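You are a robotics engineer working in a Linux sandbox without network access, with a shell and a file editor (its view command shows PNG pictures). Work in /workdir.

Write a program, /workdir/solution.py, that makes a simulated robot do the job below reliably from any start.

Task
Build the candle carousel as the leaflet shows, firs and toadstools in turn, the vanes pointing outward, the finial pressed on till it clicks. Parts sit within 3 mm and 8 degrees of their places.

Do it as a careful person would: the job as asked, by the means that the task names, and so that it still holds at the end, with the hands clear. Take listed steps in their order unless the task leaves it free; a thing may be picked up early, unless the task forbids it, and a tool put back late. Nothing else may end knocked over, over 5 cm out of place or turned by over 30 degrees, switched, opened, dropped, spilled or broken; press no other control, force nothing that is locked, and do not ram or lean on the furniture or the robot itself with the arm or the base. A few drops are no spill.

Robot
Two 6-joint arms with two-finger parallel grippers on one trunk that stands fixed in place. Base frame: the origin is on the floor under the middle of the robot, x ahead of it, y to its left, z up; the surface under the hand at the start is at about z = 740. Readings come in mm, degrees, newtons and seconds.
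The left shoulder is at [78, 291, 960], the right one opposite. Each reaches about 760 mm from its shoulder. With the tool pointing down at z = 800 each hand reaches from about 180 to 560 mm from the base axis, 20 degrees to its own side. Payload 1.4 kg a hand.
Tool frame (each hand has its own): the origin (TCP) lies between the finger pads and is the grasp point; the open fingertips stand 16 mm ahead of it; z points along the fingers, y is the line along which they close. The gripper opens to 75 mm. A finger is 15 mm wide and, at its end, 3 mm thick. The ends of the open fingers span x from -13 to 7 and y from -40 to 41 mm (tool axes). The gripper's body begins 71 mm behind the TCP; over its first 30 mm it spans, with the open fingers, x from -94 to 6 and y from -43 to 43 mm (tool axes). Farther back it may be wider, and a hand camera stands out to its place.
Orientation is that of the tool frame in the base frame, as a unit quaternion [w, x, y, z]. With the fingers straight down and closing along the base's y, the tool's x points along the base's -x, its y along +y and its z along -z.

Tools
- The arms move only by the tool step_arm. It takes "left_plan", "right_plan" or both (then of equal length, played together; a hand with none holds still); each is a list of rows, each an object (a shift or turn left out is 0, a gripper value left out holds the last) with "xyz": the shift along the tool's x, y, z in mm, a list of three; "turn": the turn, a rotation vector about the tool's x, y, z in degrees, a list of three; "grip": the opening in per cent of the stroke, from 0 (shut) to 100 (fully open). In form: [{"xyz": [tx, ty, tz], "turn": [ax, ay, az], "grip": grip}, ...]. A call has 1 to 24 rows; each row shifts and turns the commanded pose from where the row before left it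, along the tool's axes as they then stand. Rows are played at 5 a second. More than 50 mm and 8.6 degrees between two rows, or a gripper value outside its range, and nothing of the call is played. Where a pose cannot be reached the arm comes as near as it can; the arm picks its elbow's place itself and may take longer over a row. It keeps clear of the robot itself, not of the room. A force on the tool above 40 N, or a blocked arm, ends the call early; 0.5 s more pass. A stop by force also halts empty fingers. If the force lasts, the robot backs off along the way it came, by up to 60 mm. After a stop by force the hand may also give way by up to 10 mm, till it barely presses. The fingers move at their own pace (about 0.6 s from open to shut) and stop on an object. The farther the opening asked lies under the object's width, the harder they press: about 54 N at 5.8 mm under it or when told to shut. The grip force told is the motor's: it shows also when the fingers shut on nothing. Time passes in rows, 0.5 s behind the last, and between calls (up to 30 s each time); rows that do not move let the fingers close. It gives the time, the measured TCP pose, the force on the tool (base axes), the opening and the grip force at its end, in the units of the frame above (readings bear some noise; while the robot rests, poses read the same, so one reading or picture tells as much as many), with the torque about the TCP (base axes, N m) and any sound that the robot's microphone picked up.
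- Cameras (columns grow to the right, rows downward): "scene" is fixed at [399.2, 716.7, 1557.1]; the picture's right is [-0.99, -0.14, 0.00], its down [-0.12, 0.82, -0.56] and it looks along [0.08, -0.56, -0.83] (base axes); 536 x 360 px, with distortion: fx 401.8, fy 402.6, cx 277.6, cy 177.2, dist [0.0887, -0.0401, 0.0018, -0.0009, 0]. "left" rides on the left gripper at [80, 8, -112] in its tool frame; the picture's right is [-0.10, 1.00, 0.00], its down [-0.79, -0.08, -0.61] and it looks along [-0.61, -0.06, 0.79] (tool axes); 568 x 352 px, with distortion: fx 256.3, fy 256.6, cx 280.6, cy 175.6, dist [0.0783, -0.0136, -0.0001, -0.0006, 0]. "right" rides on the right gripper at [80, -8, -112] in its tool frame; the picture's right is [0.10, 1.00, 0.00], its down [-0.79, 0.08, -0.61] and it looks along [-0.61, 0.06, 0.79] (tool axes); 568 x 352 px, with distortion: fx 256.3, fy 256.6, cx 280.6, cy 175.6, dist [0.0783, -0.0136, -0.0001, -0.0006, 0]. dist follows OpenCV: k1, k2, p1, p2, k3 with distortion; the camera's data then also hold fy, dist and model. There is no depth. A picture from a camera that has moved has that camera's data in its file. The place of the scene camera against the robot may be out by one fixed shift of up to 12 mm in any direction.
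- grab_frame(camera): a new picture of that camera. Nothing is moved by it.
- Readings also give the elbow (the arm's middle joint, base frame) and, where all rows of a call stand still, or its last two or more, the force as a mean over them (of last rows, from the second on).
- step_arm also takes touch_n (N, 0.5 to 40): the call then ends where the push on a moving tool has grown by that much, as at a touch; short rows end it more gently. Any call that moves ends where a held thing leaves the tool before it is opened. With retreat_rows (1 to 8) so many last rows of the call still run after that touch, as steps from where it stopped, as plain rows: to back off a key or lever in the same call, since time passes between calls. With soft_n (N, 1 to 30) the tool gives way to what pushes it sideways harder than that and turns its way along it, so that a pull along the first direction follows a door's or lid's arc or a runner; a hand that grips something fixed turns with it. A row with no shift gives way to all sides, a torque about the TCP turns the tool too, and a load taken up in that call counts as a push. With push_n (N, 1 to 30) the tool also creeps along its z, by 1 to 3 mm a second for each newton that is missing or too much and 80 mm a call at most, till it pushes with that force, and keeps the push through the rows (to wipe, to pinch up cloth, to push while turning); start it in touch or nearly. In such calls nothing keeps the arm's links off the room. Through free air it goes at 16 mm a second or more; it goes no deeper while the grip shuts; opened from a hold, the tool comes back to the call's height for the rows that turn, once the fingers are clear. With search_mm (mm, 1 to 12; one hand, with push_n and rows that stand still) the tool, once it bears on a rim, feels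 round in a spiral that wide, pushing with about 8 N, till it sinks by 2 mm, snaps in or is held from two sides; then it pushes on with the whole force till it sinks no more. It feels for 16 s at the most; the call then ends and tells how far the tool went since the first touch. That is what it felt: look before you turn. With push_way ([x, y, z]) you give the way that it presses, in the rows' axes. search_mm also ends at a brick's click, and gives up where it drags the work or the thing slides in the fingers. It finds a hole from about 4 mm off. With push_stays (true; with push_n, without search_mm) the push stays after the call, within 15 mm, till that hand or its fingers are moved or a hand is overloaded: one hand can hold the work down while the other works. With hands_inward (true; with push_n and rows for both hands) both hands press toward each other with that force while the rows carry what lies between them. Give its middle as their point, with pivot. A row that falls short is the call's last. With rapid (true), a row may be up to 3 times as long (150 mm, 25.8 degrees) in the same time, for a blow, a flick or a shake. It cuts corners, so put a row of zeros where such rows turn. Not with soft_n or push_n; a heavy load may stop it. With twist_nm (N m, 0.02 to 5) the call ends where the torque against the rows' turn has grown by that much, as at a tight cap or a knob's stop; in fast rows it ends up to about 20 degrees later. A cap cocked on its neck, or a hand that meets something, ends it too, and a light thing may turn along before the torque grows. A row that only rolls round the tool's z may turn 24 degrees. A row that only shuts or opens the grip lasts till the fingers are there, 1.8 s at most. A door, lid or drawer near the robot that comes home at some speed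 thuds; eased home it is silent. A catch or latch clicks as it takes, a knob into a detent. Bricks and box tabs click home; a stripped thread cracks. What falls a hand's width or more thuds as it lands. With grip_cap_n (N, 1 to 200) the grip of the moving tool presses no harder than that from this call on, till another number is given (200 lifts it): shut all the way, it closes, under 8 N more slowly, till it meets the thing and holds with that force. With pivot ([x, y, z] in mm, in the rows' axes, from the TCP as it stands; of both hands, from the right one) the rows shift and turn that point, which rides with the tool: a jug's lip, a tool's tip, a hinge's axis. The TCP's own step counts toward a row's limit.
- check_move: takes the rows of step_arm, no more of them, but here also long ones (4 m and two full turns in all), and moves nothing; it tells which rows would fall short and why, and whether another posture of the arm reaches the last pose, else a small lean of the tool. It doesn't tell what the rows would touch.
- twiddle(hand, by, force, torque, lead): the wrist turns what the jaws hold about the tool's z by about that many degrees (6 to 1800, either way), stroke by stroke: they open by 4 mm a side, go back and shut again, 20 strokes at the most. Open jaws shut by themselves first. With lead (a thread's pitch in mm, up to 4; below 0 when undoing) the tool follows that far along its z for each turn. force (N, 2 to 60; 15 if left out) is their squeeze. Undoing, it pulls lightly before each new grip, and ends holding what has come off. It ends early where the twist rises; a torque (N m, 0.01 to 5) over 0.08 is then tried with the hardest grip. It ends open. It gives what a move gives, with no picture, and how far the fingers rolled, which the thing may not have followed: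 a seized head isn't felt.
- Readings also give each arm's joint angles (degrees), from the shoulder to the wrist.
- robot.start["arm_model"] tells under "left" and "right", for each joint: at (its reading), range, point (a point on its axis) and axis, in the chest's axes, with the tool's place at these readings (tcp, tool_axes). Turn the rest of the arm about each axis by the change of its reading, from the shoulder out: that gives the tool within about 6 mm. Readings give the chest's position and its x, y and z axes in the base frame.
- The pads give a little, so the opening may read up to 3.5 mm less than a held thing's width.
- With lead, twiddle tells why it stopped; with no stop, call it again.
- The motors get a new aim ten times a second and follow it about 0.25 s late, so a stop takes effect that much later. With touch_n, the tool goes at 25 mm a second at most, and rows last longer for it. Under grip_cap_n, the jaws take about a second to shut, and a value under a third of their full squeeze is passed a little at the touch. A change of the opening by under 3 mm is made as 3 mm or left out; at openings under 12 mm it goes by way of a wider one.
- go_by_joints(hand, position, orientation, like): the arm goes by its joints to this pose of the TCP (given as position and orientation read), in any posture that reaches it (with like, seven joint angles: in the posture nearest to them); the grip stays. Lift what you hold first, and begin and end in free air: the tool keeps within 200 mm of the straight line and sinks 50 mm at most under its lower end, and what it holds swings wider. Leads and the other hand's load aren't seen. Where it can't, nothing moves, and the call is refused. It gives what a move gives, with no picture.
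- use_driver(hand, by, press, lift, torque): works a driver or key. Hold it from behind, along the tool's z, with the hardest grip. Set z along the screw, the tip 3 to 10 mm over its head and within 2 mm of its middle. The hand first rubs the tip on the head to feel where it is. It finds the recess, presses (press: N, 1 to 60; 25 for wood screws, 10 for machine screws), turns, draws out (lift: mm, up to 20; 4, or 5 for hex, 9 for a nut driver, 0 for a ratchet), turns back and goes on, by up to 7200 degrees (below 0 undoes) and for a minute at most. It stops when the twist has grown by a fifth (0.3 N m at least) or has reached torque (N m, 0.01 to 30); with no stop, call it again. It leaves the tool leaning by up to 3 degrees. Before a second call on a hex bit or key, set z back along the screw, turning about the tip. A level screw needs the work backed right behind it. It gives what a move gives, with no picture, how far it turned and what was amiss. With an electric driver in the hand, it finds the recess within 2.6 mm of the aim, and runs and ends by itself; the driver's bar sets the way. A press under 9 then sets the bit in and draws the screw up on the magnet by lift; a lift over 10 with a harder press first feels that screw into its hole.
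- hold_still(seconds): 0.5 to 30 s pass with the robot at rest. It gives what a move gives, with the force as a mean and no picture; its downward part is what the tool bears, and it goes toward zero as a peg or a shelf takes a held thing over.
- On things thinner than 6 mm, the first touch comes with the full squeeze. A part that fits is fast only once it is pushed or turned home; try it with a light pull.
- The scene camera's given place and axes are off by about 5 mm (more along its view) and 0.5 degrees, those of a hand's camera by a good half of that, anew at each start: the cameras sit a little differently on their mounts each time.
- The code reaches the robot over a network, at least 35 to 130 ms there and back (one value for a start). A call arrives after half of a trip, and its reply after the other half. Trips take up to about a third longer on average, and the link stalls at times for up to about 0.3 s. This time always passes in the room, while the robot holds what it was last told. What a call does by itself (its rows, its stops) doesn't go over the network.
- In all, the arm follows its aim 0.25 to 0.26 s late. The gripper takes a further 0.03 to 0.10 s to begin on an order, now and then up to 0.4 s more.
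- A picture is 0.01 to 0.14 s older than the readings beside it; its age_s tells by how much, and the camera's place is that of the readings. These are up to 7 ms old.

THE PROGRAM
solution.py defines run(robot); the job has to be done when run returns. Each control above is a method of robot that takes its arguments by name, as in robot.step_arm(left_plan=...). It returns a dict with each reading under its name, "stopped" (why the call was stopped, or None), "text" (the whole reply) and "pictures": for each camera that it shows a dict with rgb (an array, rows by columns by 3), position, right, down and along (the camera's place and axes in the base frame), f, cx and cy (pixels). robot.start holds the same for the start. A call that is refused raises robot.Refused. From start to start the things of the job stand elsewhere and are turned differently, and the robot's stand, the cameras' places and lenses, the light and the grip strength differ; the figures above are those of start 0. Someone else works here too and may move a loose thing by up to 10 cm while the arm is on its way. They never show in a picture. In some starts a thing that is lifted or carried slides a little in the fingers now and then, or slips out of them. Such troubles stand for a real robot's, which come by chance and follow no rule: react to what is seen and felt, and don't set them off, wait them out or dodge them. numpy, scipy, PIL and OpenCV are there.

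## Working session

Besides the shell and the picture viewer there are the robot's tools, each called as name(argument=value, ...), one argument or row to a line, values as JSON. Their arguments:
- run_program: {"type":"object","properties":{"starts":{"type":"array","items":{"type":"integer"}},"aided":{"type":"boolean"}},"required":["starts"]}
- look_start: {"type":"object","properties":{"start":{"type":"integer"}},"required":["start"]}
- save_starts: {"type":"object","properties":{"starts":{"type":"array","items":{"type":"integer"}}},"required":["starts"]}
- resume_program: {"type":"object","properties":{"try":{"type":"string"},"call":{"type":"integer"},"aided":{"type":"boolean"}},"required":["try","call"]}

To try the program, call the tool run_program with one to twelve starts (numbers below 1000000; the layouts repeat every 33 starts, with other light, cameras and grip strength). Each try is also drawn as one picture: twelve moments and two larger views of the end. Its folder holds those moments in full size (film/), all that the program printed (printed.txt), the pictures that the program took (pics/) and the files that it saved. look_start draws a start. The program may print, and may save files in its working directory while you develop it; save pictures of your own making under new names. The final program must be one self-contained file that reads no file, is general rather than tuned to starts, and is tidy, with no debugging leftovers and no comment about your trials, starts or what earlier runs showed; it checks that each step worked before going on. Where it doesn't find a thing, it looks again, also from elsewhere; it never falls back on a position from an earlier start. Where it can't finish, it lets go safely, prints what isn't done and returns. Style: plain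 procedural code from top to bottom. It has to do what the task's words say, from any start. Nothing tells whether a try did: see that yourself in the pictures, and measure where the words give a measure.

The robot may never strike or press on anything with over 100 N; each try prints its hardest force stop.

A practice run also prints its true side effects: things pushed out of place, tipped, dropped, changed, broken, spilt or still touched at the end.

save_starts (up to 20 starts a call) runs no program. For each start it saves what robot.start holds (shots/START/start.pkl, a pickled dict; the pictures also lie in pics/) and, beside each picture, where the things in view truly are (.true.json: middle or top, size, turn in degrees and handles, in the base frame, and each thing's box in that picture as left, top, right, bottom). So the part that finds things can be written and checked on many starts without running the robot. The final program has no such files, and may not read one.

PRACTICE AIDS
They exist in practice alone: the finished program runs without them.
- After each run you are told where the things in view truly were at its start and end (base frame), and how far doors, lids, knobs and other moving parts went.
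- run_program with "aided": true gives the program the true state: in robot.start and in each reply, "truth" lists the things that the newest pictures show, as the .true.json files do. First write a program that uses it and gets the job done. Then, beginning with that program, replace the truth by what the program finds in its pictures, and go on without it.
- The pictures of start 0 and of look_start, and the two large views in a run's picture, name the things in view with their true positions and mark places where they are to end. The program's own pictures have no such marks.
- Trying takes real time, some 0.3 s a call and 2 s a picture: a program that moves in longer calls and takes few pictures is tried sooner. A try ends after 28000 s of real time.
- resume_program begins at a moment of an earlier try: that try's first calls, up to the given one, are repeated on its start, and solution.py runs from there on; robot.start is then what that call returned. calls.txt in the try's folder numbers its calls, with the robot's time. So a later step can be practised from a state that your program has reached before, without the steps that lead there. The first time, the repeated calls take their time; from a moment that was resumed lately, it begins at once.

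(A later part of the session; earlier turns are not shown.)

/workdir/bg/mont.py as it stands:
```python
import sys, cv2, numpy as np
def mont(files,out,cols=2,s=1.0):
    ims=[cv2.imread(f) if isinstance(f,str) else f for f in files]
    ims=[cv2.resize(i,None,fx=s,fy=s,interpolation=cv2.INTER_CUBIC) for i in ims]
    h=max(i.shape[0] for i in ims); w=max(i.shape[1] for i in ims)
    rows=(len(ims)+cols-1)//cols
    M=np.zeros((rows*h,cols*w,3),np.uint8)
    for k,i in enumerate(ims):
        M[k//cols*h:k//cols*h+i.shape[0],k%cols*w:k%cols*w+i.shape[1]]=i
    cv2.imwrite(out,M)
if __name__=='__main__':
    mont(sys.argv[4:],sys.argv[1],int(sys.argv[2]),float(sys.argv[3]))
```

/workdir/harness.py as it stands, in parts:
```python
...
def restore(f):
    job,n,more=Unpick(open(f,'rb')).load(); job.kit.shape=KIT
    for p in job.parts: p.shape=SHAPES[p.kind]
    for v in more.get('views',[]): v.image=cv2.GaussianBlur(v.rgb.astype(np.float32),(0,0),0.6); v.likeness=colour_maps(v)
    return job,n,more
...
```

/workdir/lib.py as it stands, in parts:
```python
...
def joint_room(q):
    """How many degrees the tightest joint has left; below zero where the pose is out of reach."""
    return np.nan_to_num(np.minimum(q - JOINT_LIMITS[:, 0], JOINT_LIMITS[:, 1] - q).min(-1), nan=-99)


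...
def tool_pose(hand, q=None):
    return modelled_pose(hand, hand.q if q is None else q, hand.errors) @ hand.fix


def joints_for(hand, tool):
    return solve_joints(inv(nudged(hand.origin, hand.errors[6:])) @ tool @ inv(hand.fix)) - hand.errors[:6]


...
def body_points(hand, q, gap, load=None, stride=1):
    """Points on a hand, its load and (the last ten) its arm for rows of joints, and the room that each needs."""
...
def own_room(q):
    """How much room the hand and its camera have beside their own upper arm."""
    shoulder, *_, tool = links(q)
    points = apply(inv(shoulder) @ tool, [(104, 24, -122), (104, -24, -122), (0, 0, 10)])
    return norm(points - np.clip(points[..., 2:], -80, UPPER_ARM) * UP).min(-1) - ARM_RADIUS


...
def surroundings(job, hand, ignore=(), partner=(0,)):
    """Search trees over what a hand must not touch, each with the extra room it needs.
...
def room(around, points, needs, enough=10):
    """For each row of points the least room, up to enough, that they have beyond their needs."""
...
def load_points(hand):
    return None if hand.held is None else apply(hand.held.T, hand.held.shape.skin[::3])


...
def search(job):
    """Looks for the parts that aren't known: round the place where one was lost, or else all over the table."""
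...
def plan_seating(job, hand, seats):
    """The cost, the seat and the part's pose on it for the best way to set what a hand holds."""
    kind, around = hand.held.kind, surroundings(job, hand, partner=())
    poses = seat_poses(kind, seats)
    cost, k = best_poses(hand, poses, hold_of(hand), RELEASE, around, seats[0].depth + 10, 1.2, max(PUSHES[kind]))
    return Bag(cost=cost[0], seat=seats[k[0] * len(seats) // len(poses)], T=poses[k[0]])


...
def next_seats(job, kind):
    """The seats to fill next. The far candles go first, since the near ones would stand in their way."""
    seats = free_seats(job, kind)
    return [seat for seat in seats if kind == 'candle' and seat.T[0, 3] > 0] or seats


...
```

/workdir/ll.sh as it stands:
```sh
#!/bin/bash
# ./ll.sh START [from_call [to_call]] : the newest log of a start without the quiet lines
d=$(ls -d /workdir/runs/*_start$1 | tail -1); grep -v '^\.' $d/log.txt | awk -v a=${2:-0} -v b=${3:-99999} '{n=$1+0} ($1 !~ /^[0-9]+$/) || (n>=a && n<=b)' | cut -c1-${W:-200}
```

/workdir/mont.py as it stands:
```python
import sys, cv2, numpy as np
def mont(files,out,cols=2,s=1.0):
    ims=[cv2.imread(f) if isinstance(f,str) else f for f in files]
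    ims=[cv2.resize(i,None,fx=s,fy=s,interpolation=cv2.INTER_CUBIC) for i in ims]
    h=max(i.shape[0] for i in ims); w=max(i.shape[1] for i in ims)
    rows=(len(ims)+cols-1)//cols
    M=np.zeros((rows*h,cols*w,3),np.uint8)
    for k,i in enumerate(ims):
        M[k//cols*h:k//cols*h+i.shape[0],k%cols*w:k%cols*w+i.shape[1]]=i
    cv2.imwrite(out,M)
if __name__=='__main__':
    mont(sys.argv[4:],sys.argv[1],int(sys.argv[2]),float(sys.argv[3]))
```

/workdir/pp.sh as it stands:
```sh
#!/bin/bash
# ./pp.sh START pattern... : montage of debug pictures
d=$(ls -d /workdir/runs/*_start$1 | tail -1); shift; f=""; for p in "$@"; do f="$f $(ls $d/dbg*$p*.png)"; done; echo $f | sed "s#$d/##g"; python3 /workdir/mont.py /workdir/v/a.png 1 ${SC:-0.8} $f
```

```bash
cd /workdir && W=170 ./ll.sh 130 1320 1480 | grep -v ' hold \| look '; W=170 ./ll.sh 130 1660 1860 | grep -v ' hold \| look '
```

```text
 1322 -- 1948s cpu439 354MB 16 seated
 1323 deliver vane right inf inf (39, 'at[28.61 7.13 23.5 ] w2.0 tilt65')
 1345 reached vane 0 [1.4 0. 7.2]
 1345 SETBACK the left hand does not get round the vane
 1345 -- 1971s cpu442 354MB 16 seated
 1346 deliver vane right inf inf (40, 'at[28.61 7.13 23.5 ] w2.0 tilt65')
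 1370 reached vane 0 [-1.6 0.3 8.2]
 1370 SETBACK the left hand does not get round the vane
 1370 -- 1998s cpu444 354MB 16 seated
 1371 deliver vane right inf inf (41, 'at[28.61 7.13 23.5 ] w2.0 tilt65')
 1395 reached vane 0 [-0.1 2.9 4.6]
 1404 -- 2032s cpu448 354MB 16 seated
 1405 deliver vane left 2.7 2.7 None
 1416 line_up [1.5 -5.4 -1.6] [-0.4 -0.2 -7.2]
 1419 entry [-0.5 -0.3 -5.3] [-1.2 0.8 0.7]
 1423 pushed 3 [-0.2 0.4 -0. -0.3 -0.2 -0.6] [1.9 -0.7 3.1] False [-7. 53. -22. 16. -53. -41.]
 1429 spin hub 25.5 [0.41 0.53 0.54 0.7 ] 0.21
 1429 left vane 0.68 232 [-0.1 -0. 0.4 -2.3 0. 1. ] [([-0.5 , 0.94, 137.94, -0.37, -1.19, -37.77])]
 1429 -- 2078s cpu452 354MB 17 seated
 1429 fetch vane right 29 40.0 None at[6.23 -3.61 31.21] w15.161772458584842 tilt39 [67. -215. 8.] 47 14
 1433 before vane 0.78 184 True [-0.1 1.9 -1.4 -10.8 -3.3 1.4]
 1439 reached vane 0.8 [-0.6 2.2 -0.4]
 1442 SETBACK the vane is not in the right hand
 1442 -- 2108s cpu463 354MB 17 seated
 1450 -- 2113s cpu465 354MB 17 seated
 1450 fetch vane right 29 39.0 None at[65.8 -8.21 17.41] w7.847467450881591 tilt95 [73. -225. 10.] 73 14
 1453 before vane 0.78 135 True [-0.1 0.1 -0.6 -1.6 -0.8 -0.3]
 1462 reached vane 0.6 [-0.3 0. -1.7]
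 1465 find_held [(0.52), (0.32), (0.31), (0.31), (0.56), (0.45), (0.61)] [-6.6 1.1 8.4 -13.9 20.1 -0.8]
 1465 -- 2129s cpu468 354MB 17 seated
 1466 deliver vane right inf inf (40, 'at[3.42 0. 31.9 ] w11.6 tilt20')
 1473 find_held [(0.18), (0.35), (0.34), (0.34), (0.36), (0.3)] [12.9 -1.3 0.1 -3.9 -23.7 1. ]
 1473 SETBACK the left hand cannot reach its goal
 1473 -- 2141s cpu471 354MB 17 seated
 1474 deliver vane right inf inf (38, 'at[32.74 6.8 23.35] w2.0 tilt66')
 1668 line_up [-1.9 -7.5 -1.7] [-0.4 1. -1.6] [0.8 -1. -1.8] [-1.6 -0.6 -1.8] [-1.8 -0.4 -1.4] [-0.1 0.6 -3.4]
 1671 entry [0.4 0.7 -2.8] [-0.2 0.4 0.8]
 1675 pushed 3 [-0.1 0.2 0.1 0.4 0.5 -1.1] [-0.6 -0.2 2.1] False [-49. 35. -6. 37. 29. 89.]
 1681 left vane 0.71 284 [-0.3 -0.6 0.7 -0.7 2.8 -0.1] [([-0.44, -0.82, 137.66, 0.69, 0.4 , -143.16])]
 1681 -- 2443s cpu514 354MB 19 seated
 1681 fetch finial right 10 3.0 47 at[-4.43 -5.28 15.39] w24 tilt50 [-156. -343. 11.] 0 34
 1686 before finial 0.88 43 True [-0.1 -0.3 -0.1 0. 0.1 0. ]
 1689 reached finial 1 [-1.3 -1. 0.2]
 1692 -- 2455s cpu516 354MB 19 seated
 1694 hole 0.76 44.0 53.0
 1699 hole 2.11 1.0 2.0
 1699 deliver finial right 1.0 1.0 None
 1723 line_up [-0.1 -0.9 6.7] [-0.4 -0.7 -3.8] [-0.8 1.2 -1.6] [-1.7 2.2 -1.2] [0.6 0.9 5.8] [0.2 -0.7 0.3]
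 1726 entry [-0.3 -0.3 -2.7] [1. 0.9 1.7]
 1730 pushed 6 [-0.4 -0.2 1.1 1.2 -0.5 -0. ] [-0.6 -0.9 6.4] False [37. 45. -26. 22. 2. 2.]
 1731 STOP right stopped in row 14 (right hand): the arm was blocked; the commanded pose is now the measured one ['stops so far: 1', 'stopped in row 14 (right hand): the 
 1732 text ['stops so far: 1']
 1733 text ['stops so far: 1']
 1733 SETBACK the right hand cannot push any harder
 1733 -- 2533s cpu522 354MB 19 seated
 1734 deliver finial right 2.8 2.8 None
 1735 text ['stops so far: 1']
 1736 text ['stops so far: 1']
 1737 text ['stops so far: 1']
 1740 text ['stops so far: 1']
 1740 SETBACK the right hand cannot reach its goal
 1740 -- 2541s cpu523 354MB 19 seated
 1741 deliver finial right 5.0 5.0 None
 1742 text ['stops so far: 1']
 1743 text ['stops so far: 1']
 1744 text ['stops so far: 1']
 1746 spin hub 0.0 [0.49 0.5 0.51 0.52] 0.49
 1747 text ['stops so far: 1']
 1747 SETBACK the right hand cannot reach its goal
 1747 -- 2552s cpu525 354MB 19 seated
 1748 deliver finial right 16.3 16.3 None
 1749 text ['stops so far: 1']
 1750 text ['stops so far: 1']
 1751 text ['stops so far: 1']
 1753 SETBACK the finial has slid, or its seat has turned away
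 1753 -- 2560s cpu527 354MB 19 seated
 1754 deliver finial right inf inf (64, 'at[1.98 -2.36 1.14] w24 tilt160')
 1755 text ['stops so far: 1']
 1756 text ['stops so far: 1']
 1757 text ['stops so far: 1']
 1758 text ['stops so far: 1']
 1759 text ['stops so far: 1']
 1760 text ['stops so far: 1']
 1763 text ['stops so far: 1']
 1764 text ['stops so far: 1']
 1767 text ['stops so far: 1']
 1768 text ['stops so far: 1']
 1771 text ['stops so far: 1']
 1772 text ['stops so far: 1']
 1774 find_held [(0.48), (0.57)] [0.7 5.1 0.2 1. 0.6 -1.3]
 1775 text ['stops so far: 1']
 1776 text ['stops so far: 1']
 1778 reached finial 0 [-1.3 0.4 -5.1]
 1781 text ['stops so far: 1']
 1782 text ['stops so far: 1']
 1783 text ['heard: thud', 'stops so far: 1']
 1784 text ['stops so far: 1']
 1786 find_held [(0.1), (0.07), (0.1)] [0.5 -0.9 0.1 0.3 0.2 0.2]
 1787 text ['stops so far: 1']
 1787 -- 2606s cpu537 354MB 19 seated
 1788 SETBACK the finial is not in the left hand
 1788 -- 2607s cpu537 354MB 19 seated
 1789 text ['stops so far: 1']
 1790 text ['stops so far: 1']
 1792 text ['stops so far: 1']
 1794 text ['stops so far: 1']
 1796 text ['stops so far: 1']
 1797 -- 2615s cpu538 354MB 19 seated
 1797 fetch finial right 6 14.0 47 at[-5.28 -4.43 15.39] w24 tilt50 [-60. -105. 12.] 0 26
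 1798 text ['stops so far: 1']
 1799 text ['stops so far: 1']
 1800 text ['stops so far: 1']
 1801 before finial 0.79 45 True [0.3 -0.1 0.3 0.3 -0.1 0. ]
 1802 text ['stops so far: 1']
 1803 text ['stops so far: 1']
 1805 text ['stops so far: 1']
 1806 text ['stops so far: 1']
 1808 text ['stops so far: 1']
 1809 text ['stops so far: 1']
 1810 reached finial 0.6 [0.4 0.1 -1.2]
 1811 text ['stops so far: 1']
 1812 text ['stops so far: 1']
 1813 -- 2630s cpu540 354MB 19 seated
 1815 hole 0.84 50.0 54.0
 1816 text ['stops so far: 1']
 1817 text ['stops so far: 1']
 1818 text ['stops so far: 1']
 1820 find_held [(0.59), (0.61)] [-0. -0.7 -0.3 -3.6 1.9 4.8]
 1820 hole 0.73 50.0 53.0
 1821 hole 0.49 56.0 48.0
 1822 text ['stops so far: 1']
 1823 text ['stops so far: 1']
 1824 text ['stops so far: 1']
 1825 text ['stops so far: 1']
 1827 hole 0.86 26.0 45.0
 1828 hole 0.79 52.0 50.0
 1829 hole 0.79 49.0 55.0
 1830 text ['stops so far: 1']
 1831 text ['stops so far: 1']
 1832 text ['stops so far: 1']
 1834 hole 0.68 69.0 51.0
 1835 hole 0.78 91.0 17.0
 1836 text ['stops so far: 1']
 1837 text ['stops so far: 1']
 1838 text ['stops so far: 1']
 1840 hole 0.93 95.0 53.0
 1841 hole 0.99 71.0 32.0
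 1842 text ['stops so far: 1']
 1842 SETBACK the right hand did not get to its goal
 1842 -- 2671s cpu544 354MB 19 seated
 1844 hole 1.07 72.0 32.0
 1844 SETBACK the right hand did not get to its goal
 1844 -- 2673s cpu545 354MB 19 seated
 1846 hole 0.97 74.0 31.0
 1846 SETBACK the right hand did not get to its goal
 1846 -- 2675s cpu545 354MB 19 seated
 1848 hole 1.06 74.0 32.0
 1848 SETBACK the right hand did not get to its goal
 1848 -- 2677s cpu546 354MB 19 seated
 1850 hole 1.0 75.0 31.0
 1850 SETBACK the right hand did not get to its goal
 1851 text ['stops so far: 1']
 1853 text ['stops so far: 1']
 1854 text ['stops so far: 1']
 1855 text ['stops so far: 1']
 1856 text ['stops so far: 1']
 1856 END 2685s
```

```bash
cd /workdir && awk '$1>=1723 && $1<=1737' runs/026_start130/texts.txt | cut -c1-330; awk '$1>=1415 && $1<=1424' runs/026_start100/texts.txt | cut -c1-330;  W=170 ./ll.sh 100 1395 1470 | grep -v 'text '; grep -h "pushed" runs/026_start{99,117}/log.txt | tail -n 40 | grep -v "pushed 3 " | cut -c1-150
```

```text
1724 step_arm ('right_plan', 2) 3476.7 45.4 22.4 [-2.0, 1.0, -0.4] [1.0, 0.9, 1.7] []
1727 step_arm ('right_plan', 16) 3481.5 45.4 22.4 [-1.7, 0.2, 0.0] [0.1, -0.2, 1.9] []
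1728 step_arm ('right_plan', 14) 3484.9 45.4 22.4 [-1.4, 0.1, 0.4] [-0.6, -0.9, 6.4] []
1731 step_arm ('right_plan', 14) 3489.9 45.4 22.4 [-1.0, -0.5, -0.3] [0.2, -0.6, 2.5] ['stops so far: 1', 'stopped in row 14 (right hand): the arm was blocked; the commanded pose is now the measured one']
1732 go_by_joints 3490.7 45.4 22.4 [-0.9, -0.2, -0.3] [-0.3, -0.4, 0.2] ['stops so far: 1']
1733 step_arm ('right_plan', 7) 3492.8 45.4 22.4 [-0.3, -0.2, -0.2] [-1.3, 0.3, -2.1] ['stops so far: 1']
1735 step_arm ('left_plan', 13) 3496.6 45.4 22.4 [2.4, -0.3, 2.1] [-1.2, 0.0, -1.1] ['stops so far: 1']
1736 step_arm ('right_plan', 7) 3498.7 45.4 22.4 [1.6, -1.2, 1.5] [-1.4, 0.4, -0.8] ['stops so far: 1']
1737 step_arm ('left_plan', 13) 3502.2 45.4 22.4 [-0.6, 0.5, -0.3] [-2.2, -1.0, -0.8] ['stops so far: 1']
1417 step_arm ('right_plan', 16) 2642.0 11.2 22.0 [-0.7, -0.4, -0.6] [-0.8, -0.1, 2.3] []
1418 step_arm ('right_plan', 14) 2645.4 11.2 22.0 [-2.6, 0.4, -0.4] [-0.4, 0.1, 7.1] []
1421 step_arm ('right_plan', 14) 2649.9 11.2 22.0 [0.4, 0.0, 1.0] [-1.0, -1.2, 2.5] ['stops so far: 1', 'stopped in row 14 (right hand): the arm was blocked (hand on something outside); the commanded pose is now the measured one']
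1422 go_by_joints 2650.6 11.2 22.0 [-0.1, -0.1, -0.2] [-2.7, -0.4, -0.9] ['stops so far: 1']
1423 step_arm ('right_plan', 8) 2652.9 11.2 22.0 [0.5, 0.4, 1.5] [2.6, 2.3, -1.0] ['stops so far: 1']
 1413 line_up [0.2 -6.5 7.3] [1. -1.1 0.6] [2.2 -1.3 -1.3] [1.9 0.1 0.8] [0.8 -0.7 -2.6] [0.6 1.2 -0.5] [1.5 -0.4 -0.4]
 1416 entry [0. -0. -2.9] [0.5 0.7 0.8]
 1420 pushed 6 [-0.1 -0.8 1.3 -0. -0.8 -2. ] [-0.4 0.1 7.1] False [40. 40. -15. 29. -14. -91.]
 1421 STOP right stopped in row 14 (right hand): the arm was blocked (hand on something outside); the commanded pose is now the measured one ['stops so far: 1', 'stopped 
 1423 SETBACK the right hand cannot push any harder
 1423 -- 1907s cpu296 361MB 19 seated
 1424 hold finial [(0.82)] 41 22.0 [0.3 0.1 -0.4 -0.1 0.2 0. ]
 1424 deliver finial right 6.4 6.4 None
 1429 hold finial [(0.86), (0.68)] 63 22.0 [0.1 -0.1 -0. 0.1 -0.2 0.2]
 1429 hold finial [(0.86), (0.67)] 62 22.0 [0. 0. 0. 0.1 -0.2 0.1]
 1439 line_up [-0.6 1.8 1.1] [0.1 0.4 3. ] [0.2 -0.3 2.5]
 1442 entry [-0.6 -0.2 -4.7] [-1.3 -1.8 0.1]
 1446 pushed 6 [-0.7 -0.6 1.5 0.1 -0.7 -1. ] [-0.9 2. 7.1] False [43. 49. -32. 43. -26. -75.]
 1449 pushed 12 [-0.8 -0.6 1.5 0.1 -1.1 -1.3] [-1.4 -2.6 12. ] False [43. 49. -31. 43. -26. -76.]
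 1452 pushed 16 [-0.6 -0.6 0.5 0.6 -0.8 -1.2] [-0.4 0.3 15.7] True [43. 49. -32. 43. -26. -76.]
 1458 left finial 0.59 85 [0.1 -0.3 0.4 0.5 -0.1 -0. ] [([2.25, -0.13, 138.56, -0.63, 0.01, -26.52])]
 1461 END 1964s
 1054 pushed 6 [0.6 0.2 1.4 1. -0.3 0.3] [-1.4 1.5 5.6] False [-35. 28. -13. 52. 8. -7.]
 1057 pushed 12 [0.5 0.3 1.3 1.4 0.3 0.2] [-2.1 0.9 10. ] False [-35. 28. -13. 52. 8. -7.]
 1060 pushed 16 [0.2 0.2 0.4 1.2 0.2 0.1] [1. -1.1 15.9] True [-35. 28. -13. 53. 7. -7.]
 1483 pushed 6 [-0.1 0.5 1.2 1.9 1. 0.5] [-2.2 1.7 5.5] False [-25. 39. -26. 45. -2. -1.]
 1486 pushed 12 [-0.1 0.6 1. 1.6 1.1 0.6] [1.3 -0.1 11.5] False [-25. 39. -27. 45. -3. -1.]
 1489 pushed 16 [0.2 0.2 -0.1 2. 1.1 0.8] [-1.5 0. 14. ] True [-25. 39. -27. 45. -3. -1.]
```

```bash
cd /workdir && export OMP_NUM_THREADS=1 OPENBLAS_NUM_THREADS=1 && cat > t.py <<'E'
from harness import *
def sp(job,h,q):
    around=surroundings(job,h)
    P,N=body_points(h,q,h.gap,load_points(h)); r=room(around,P,N,15)
    w=[]
    for p in P:
      for c in around:
        dd=c.tree.query(p)[0]-N-c.extra; k=dd.argmin(); w.append((GRIPPER[k,:3].round() if k<len(GRIPPER) else k-len(p),p[k].round(),dd[k].round(1)))
    return r,own_room(q),w
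for d,ck,hi in (('026_start130','ck0488',0),('026_start110','ck0615',0)):
    job,n,_=restore(f'/workdir/runs/{d}/{ck}.pkl'); h=job.hands[hi]
    print(d,h.q,h.aim,tool_pose(h)[:3,3], tool_pose(h,h.aim)[:3,3], job.hands[1-hi].aim)
    print(sp(job,h,h.q[None]))
    seats=next_seats(job,h.held.kind); s=plan_seating(job,h,seats); print(s.cost,s.T[:3,3])
    goal=joints_for(h, at(0, 0, s.seat.depth + 22) @ s.T @ inv(h.held.T)); print(goal,joint_room(goal),sp(job,h,goal[None]))
job,n,_=restore(f'/workdir/runs/026_start130/ck1842.pkl'); h=job.hands[1]
print(h.q,h.aim,tool_pose(h)[:3,3],job.hands[0].aim,sp(job,h,h.q[None])); print(h.shunned[-2:],sp(job,h,np.array(h.shunned[-2:-1])))
E
python3 t.py; awk '$2>=1325 && $2<=1400' runs/026_start130/log.txt | grep 'reach' | cut -c1-100;  awk '$2>=1310 && $2<=1375' runs/026_start117/log.txt | grep 'reach' | cut -c1-100; ls runs/026_start130/dbg1[34]*
```

```text
026_start130 [-54.73  27.43  34.59 -26.62  31.42 -16.6 ] [-54.53  26.46  35.25 -27.31  31.18 -16.43] [-166.3   -76.33   89.41] [-165.4   -75.77   94.95] [ -8. -18.  12.  75.   0.   0.]
(array([15.]), array([280.91]), [(np.int64(-177), array([-165.,  -82.,   34.]), np.float64(22.1)), (np.int64(-1), array([-252.,  -60.,  276.]), np.float64(183.0)), (np.int64(-1), array([-252.,  -60.,  276.]), np.float64(230.1))])
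20.795594539269302 [ 53.85 -53.85  17.7 ]
[-15.62  74.74 -65.33  54.68 -53.94  63.32] -5.334240728460486 (array([9.54]), array([272.79]), [(array([-24., -49., -65.]), array([ 15.,   2., 163.]), np.float64(9.5)), (array([-97., -52., -65.]), array([  6., -36., 225.]), np.float64(395.1)), (array([-97., -52., -65.]), array([  6., -36., 225.]), np.float64(443.8))])
026_start110 [ -21.24   39.52  -31.32   78.67   -1.45 -109.09] [ -21.38   41.19  -33.68   79.37   -1.07 -109.69] [ -6.11  29.39 197.01] [ -0.6   27.35 194.84] [ 52.64  12.6   37.77 -26.99 -31.11  14.01]
(array([15.]), array([276.74]), [(np.int64(-252), array([ -4.,  -1., 182.]), np.float64(22.5)), (np.int64(-98), array([-15., -53., 189.]), np.float64(25.3)), (np.int64(-7), array([-126.,  119.,  426.]), np.float64(78.3))])
inf [  0.    0.  112.4]
. 1333 reach [-1.2 10.7 -21.2]
. 1337 reach [1.7 0.3 9.1]
. 1341 reach [0.3 0.4 9.1]
. 1345 reach [1.4 0. 7.2]
. 1358 reach [2.3 8.3 -21.3]
. 1362 reach [2.8 0.1 8.5]
. 1366 reach [5.1 1.9 8.5]
. 1370 reach [-1.6 0.3 8.2]
. 1383 reach [-1.1 8.8 -20.6]
. 1387 reach [5.5 2.1 8.8]
. 1391 reach [-5.6 0.1 8.5]
. 1395 reach [-0.1 2.9 4.6]
. 1321 reach [-3.6 5. -6.7]
. 1324 reach [5. 1.3 -2. ]
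. 1327 reach [-0.4 1.8 -5.8]
. 1330 reach [0.7 4.9 -4.3]
. 1336 reach [-2.3 2.9 -3.8]
. 1339 reach [-2.5 2.2 -1.6]
. 1342 reach [2.1 1.1 -2.5]
. 1345 reach [0.3 3.5 -2. ]
. 1359 reach [0.6 -4.6 -7.4]
. 1363 reach [1.9 3.3 -2.8]
. 1367 reach [1.6 -0.4 -7.4]
. 1371 reach [1.9 -4.2 -8. ]
runs/026_start130/dbg1306_left.png
runs/026_start130/dbg1322_took.png
runs/026_start130/dbg1397_swap.png
runs/026_start130/dbg1409_over.png
runs/026_start130/dbg1429_left.png
runs/026_start130/dbg1442_lost.png
runs/026_start130/dbg1465_took.pngTraceback (most recent call last):
  File "/workdir/t.py", line 15, in <module>
    goal=joints_for(h, at(0, 0, s.seat.depth + 22) @ s.T @ inv(h.held.T)); print(goal,joint_room(goal),sp(job,h,goal[None]))
                                                                                                       ~~^^^^^^^^^^^^^^^^^^
  File "/workdir/t.py", line 8, in sp
    dd=c.tree.query(p)[0]-N-c.extra; k=dd.argmin(); w.append((GRIPPER[k,:3].round() if k<len(GRIPPER) else k-len(p),p[k].round(),dd[k].round(1)))
       ~~~~~~~~~~~~^^^
  File "scipy/spatial/_ckdtree.pyx", line 794, in scipy.spatial._ckdtree.cKDTree.query
ValueError: 'x' must be finite, check for nan or inf values
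```

```bash
cd /workdir && cat > t.py <<'E'
import glob,re,numpy as np
np.set_printoptions(precision=1,suppress=True,linewidth=150)
R=[]
for f in glob.glob('runs/026_*/log.txt'):
    cur=[];mode=None
    for l in open(f):
        if ' fetch ' in l: mode='pick'
        elif ' deliver ' in l: mode='swap'
        elif ' turn ' in l: mode='turn'
        m=re.search(r' reach \[(.*)\]',l)
        if m: cur.append([float(x) for x in m[1].split()])
        m=re.search(r'(\d+) reached (\w+)',l)
        if m: R.append((mode,m[2],np.array(cur),f[14:17],m[1])); cur=[]
for mode in ('pick','swap','turn'):
    X=[r for r in R if r[0]==mode]
    for k in range(4):
        M=np.array([r[2][k] for r in X if len(r[2])>k]); print(mode,k,len(M),'mean',M.mean(0),'sd',M.std(0),'p90',np.percentile(abs(M),90,0),'max',abs(M).max(0))
for kind in sorted({r[1] for r in R}):
    M=np.array([r[2][-1] for r in R if r[0]=='pick' and r[1]==kind]); n=[len(r[2]) for r in R if r[0]=='pick' and r[1]==kind]; print(kind,len(M),np.mean(n).round(1),M.mean(0),M.std(0))
E
python3 t.py; SC=0.6 ./pp.sh 130 1397_swap 1322_took
```

```text
pick 0 136 mean [-0.5  0.2 -1.4] sd [2.5 2.4 2.1] p90 [4.  3.7 3.8] max [ 8.2  6.7 10.2]
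pick 1 101 mean [ 0.1 -0.1 -0.5] sd [1.8 1.8 1.8] p90 [2.9 2.8 2.3] max [ 5.2  6.1 12.5]
pick 2 57 mean [-0.6 -0.2 -0.9] sd [1.4 1.6 2. ] p90 [2.2 2.7 2.6] max [ 5.3  6.5 10. ]
pick 3 22 mean [-0.8 -0.2 -2. ] sd [1.6 2.3 1.9] p90 [2.9 3.5 3.6] max [3.9 6.8 7.9]
swap 0 44 mean [ 0.1  1.5 -4.4] sd [ 6.7 12.  11.4] p90 [ 6.5  8.1 19.1] max [38.5 72.  62.6]
swap 1 40 mean [-1.8  0.3  3.7] sd [10.7  2.9 16.1] p90 [4.1 2.6 8.5] max [ 66.9  15.3 100.2]
swap 2 27 mean [ 0.1  0.2 -0.6] sd [3.2 2.1 4.8] p90 [5.9 2.5 8.5] max [ 8.7  8.6 14.6]
swap 3 14 mean [-0.6 -1.5 -5.2] sd [ 1.8  4.6 22.9] p90 [2.8 4.4 8.1] max [ 4.6 16.3 86.1]
turn 0 11 mean [ 1.  -1.4 -2.1] sd [3.1 3.9 0.9] p90 [5.2 6.1 3.4] max [5.7 7.2 3.8]
turn 1 11 mean [-1.5 -0.6  1.4] sd [1.9 2.3 1.8] p90 [4.4 3.2 4.2] max [4.8 4.6 4.4]
turn 2 8 mean [-0.7  0.1  0.1] sd [1.8 1.3 1.3] p90 [3.1 2.2 2.3] max [3.7 3.  2.3]
turn 3 3 mean [-0.   0.9 -0.5] sd [2.8 0.3 0.4] p90 [3.7 1.2 0.8] max [4.  1.3 0.9]
beam 7 2.6 [-0.1  0.3 -1.7] [0.6 1.  0.5]
candle 29 2.1 [-0.1 -0.1 -0.4] [0.7 1.  1. ]
finial 5 2.2 [-0.4 -0.3 -1. ] [0.9 1.1 0.7]
fir 14 1.5 [ 0.  -0.2 -0.2] [0.8 1.  0.8]
hub 8 3.8 [-2.1 -0.4 -2. ] [1.5 1.2 0.5]
pillar 14 2.1 [ 0.1 -0.2 -0.3] [0.6 1.1 0.7]
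toadstool 14 1.8 [-0.4 -0.6  0.2] [0.7 0.8 0.7]
turntable 7 1.1 [-0.6 -0.4 -0.5] [0.9 1.2 0.7]
vane 38 2.9 [-0.1  0.  -0.7] [1.  1.9 1.7]
dbg1397_swap.png dbg1322_took.png
```

View /workdir/v/a.png

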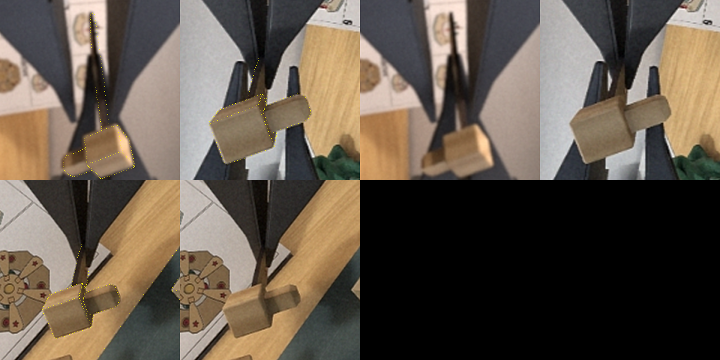

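```bash
cd /workdir && cat >> t.py <<'E'
print()
for r in R:
    if r[0]=='swap' and np.abs(r[2]).max()>7: print(r[3],r[4],r[1],*r[2])
print([ (r[3],r[1]) for r in R if r[0]=='swap'])
E
python3 t.py | tail -n +22
```

```text
117 1044 vane [ 7.4  0.2 -8.6] [-1.1  0.5  1.8]
117 1371 vane [ 0.6 -4.6 -7.4] [ 1.9  3.3 -2.8] [ 1.6 -0.4 -7.4] [ 1.9 -4.2 -8. ]
130 1270 vane [ 0.2 -3.   9.8] [-2.1  3.  -0.1] [ 0.8 -0.6 -0.8]
130 1345 vane [ -1.2  10.7 -21.2] [1.7 0.3 9.1] [0.3 0.4 9.1] [1.4 0.  7.2]
130 1370 vane [  2.3   8.3 -21.3] [2.8 0.1 8.5] [5.1 1.9 8.5] [-1.6  0.3  8.2]
130 1395 vane [ -1.1   8.8 -20.6] [5.5 2.1 8.8] [-5.6  0.1  8.5] [-0.1  2.9  4.6]
130 1498 vane [ 8.2 -5.6  4.2] [-1.7 -0.8  3.6] [ 1.  -3.5  1.5] [-0.  -0.5 -1.9]
130 1611 vane [  5.6   0.6 -15.7] [-7.  -0.9 21. ] [ 0.8  0.  -7.1] [-3.  -0.9  6.5]
130 1634 vane [ 11.7   1.4 -10.3] [-0.3  2.4 -2. ] [-0.8 -0.  -2.4] [-0.2 -0.4 -2.2]
130 1778 finial [6.9 7.7 1.3] [-2.8 -1.1 -0.4] [ 6.3  2.3 -7.5] [-1.3  0.4 -5.1]
124 1083 vane [-38.5  72.  -62.6] [-4.7 -2.2  7.7] [  8.4  -2.8 -14.6] [ 2.3 -4.5  5.6]
124 1109 vane [ -0.  -24.4 -23.2] [-66.9  15.3 100.2] [-8.7  8.6 -2.5] [ -4.6 -16.3 -86.1]
[('110', 'beam'), ('110', 'vane'), ('107', 'beam'), ('107', 'vane'), ('107', 'vane'), ('107', 'vane'), ('107', 'vane'), ('107', 'vane'), ('99/', 'vane'), ('99/', 'vane'), ('99/', 'vane'), ('117', 'beam'), ('117', 'vane'), ('117', 'vane'), ('117', 'vane'), ('117', 'vane'), ('117', 'vane'), ('130', 'fir'), ('130', 'candle'), ('130', 'candle'), ('130', 'candle'), ('130', 'candle'), ('130', 'candle'), ('130', 'candle'), ('130', 'candle'), ('130', 'candle'), ('130', 'candle'), ('130', 'candle'), ('130', 'candle'), ('130', 'vane'), ('130', 'vane'), ('130', 'vane'), ('130', 'vane'), ('130', 'vane'), ('130', 'vane'), ('130', 'vane'),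 ('130', 'finial'), ('100', 'beam'), ('100', 'vane'), ('100', 'vane'), ('100', 'vane'), ('124', 'vane'), ('124', 'vane'), ('124', 'vane')]
```

```bash
cd /workdir && W=170 ./ll.sh 124 415 460 | grep -v ' hold '; W=170 ./ll.sh 100 775 830 | grep -v ' hold '; W=170 ./ll.sh 100 935 970| grep -v ' hold '; grep -h "pushed" runs/026_*/log.txt | awk '{print $3}' | sort | uniq -c
```

```text
 427 line_up [-0.1 -4.9 -0.8] [-1. 0.5 0.6] [1.6 1.6 5.1] [0.5 0.3 -3.8]
 430 entry [-0. -0.1 -4.3] [2.5 1. 0.5]
 434 pushed 3 [4.8 2.9 11.4 0.6 -1. 0.2] [0.8 0.4 4.8] False [29. 64. -49. 53. 0. -1.]
 436 SETBACK the candle does not go home
 436 -- 714s cpu175 487MB 8 seated
 437 deliver candle right 13.2 13.2 None
 455 line_up [-1.2 0.5 1.4] [1.9 0.3 2.2] [-0.3 -0.3 1.9]
 458 entry [-0.4 -0.5 -7.7] [2.5 1.3 -0.7]
 790 line_up [-4.8 -1.2 0.2] [1.2 1. 6.5] [0.3 -2.2 -2.3] [-1.7 1.2 -8.8] [-0.9 0.2 -2.2] [0.3 0.5 -0.2]
 793 entry [0.5 0.3 -3.3] [1.7 0.7 0.1]
 797 pushed 3 [2.5 -1.9 -1.2 -0.7 -1.3 0.4] [2. -0.8 3.9] False [-30. 40. -21. 32. -1. -1.]
 799 SETBACK the hub does not go home
 799 -- 1121s cpu199 361MB 12 seated
 800 deliver hub left 1.6 1.6 None
 816 line_up [-3.6 -1.2 -1.9] [-2. 0.4 -1.7] [0.4 -0.1 1.5]
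 819 entry [0.7 -0.2 -3.7] [3. -1. 0.8]
 823 pushed 3 [2. -1.3 -0.4 -0.7 -1. 0.4] [2.5 -1.1 2.1] False [-25. 44. -29. 42. -22. 27.]
 829 left hub 0.72 564 [0.3 0.3 -0.1 -0.4 -0.3 0.3] []
 941 line_up [-2.7 -6.7 -0.7] [4.4 3. 14.8] [-2.9 -1.3 0.1] [-0.1 -1.8 -2.6] [0.3 0.5 1.5]
 944 entry [1.7 1.3 0.9] [0.7 0. 0.9]
 947 entry [5. 0.6 0.3] [1.5 0.8 1.6]
 951 find_held [(0.61), (0.61), (0.47), (0.61), (0.53), (0.61)] [-0.3 -0.1 0.6 -1.2 -0.4 -0.1]
 951 find_held [(0.61), (0.49), (0.61), (0.61), (0.61)] [-0.1 -0. 0.1 -0.1 -0. 0. ]
 961 line_up [-0.4 -6.8 5.3] [1.3 3.8 0.5] [2.6 -0.9 7.7]
 962 SETBACK something is in the way of the vane
 962 -- 1306s cpu222 361MB 14 seated
 963 deliver vane right 24.7 24.7 None
 968 SETBACK the vane has slid, or its seat has turned away
 968 -- 1313s cpu223 361MB 14 seated
 969 deliver vane right 41.2 32.3 None
 969 turn hub -30 left 2 [-7.7 4.4 36.6] 80.00000000000001
      3 12
      3 16
    137 3
      6 6
      1 9
```

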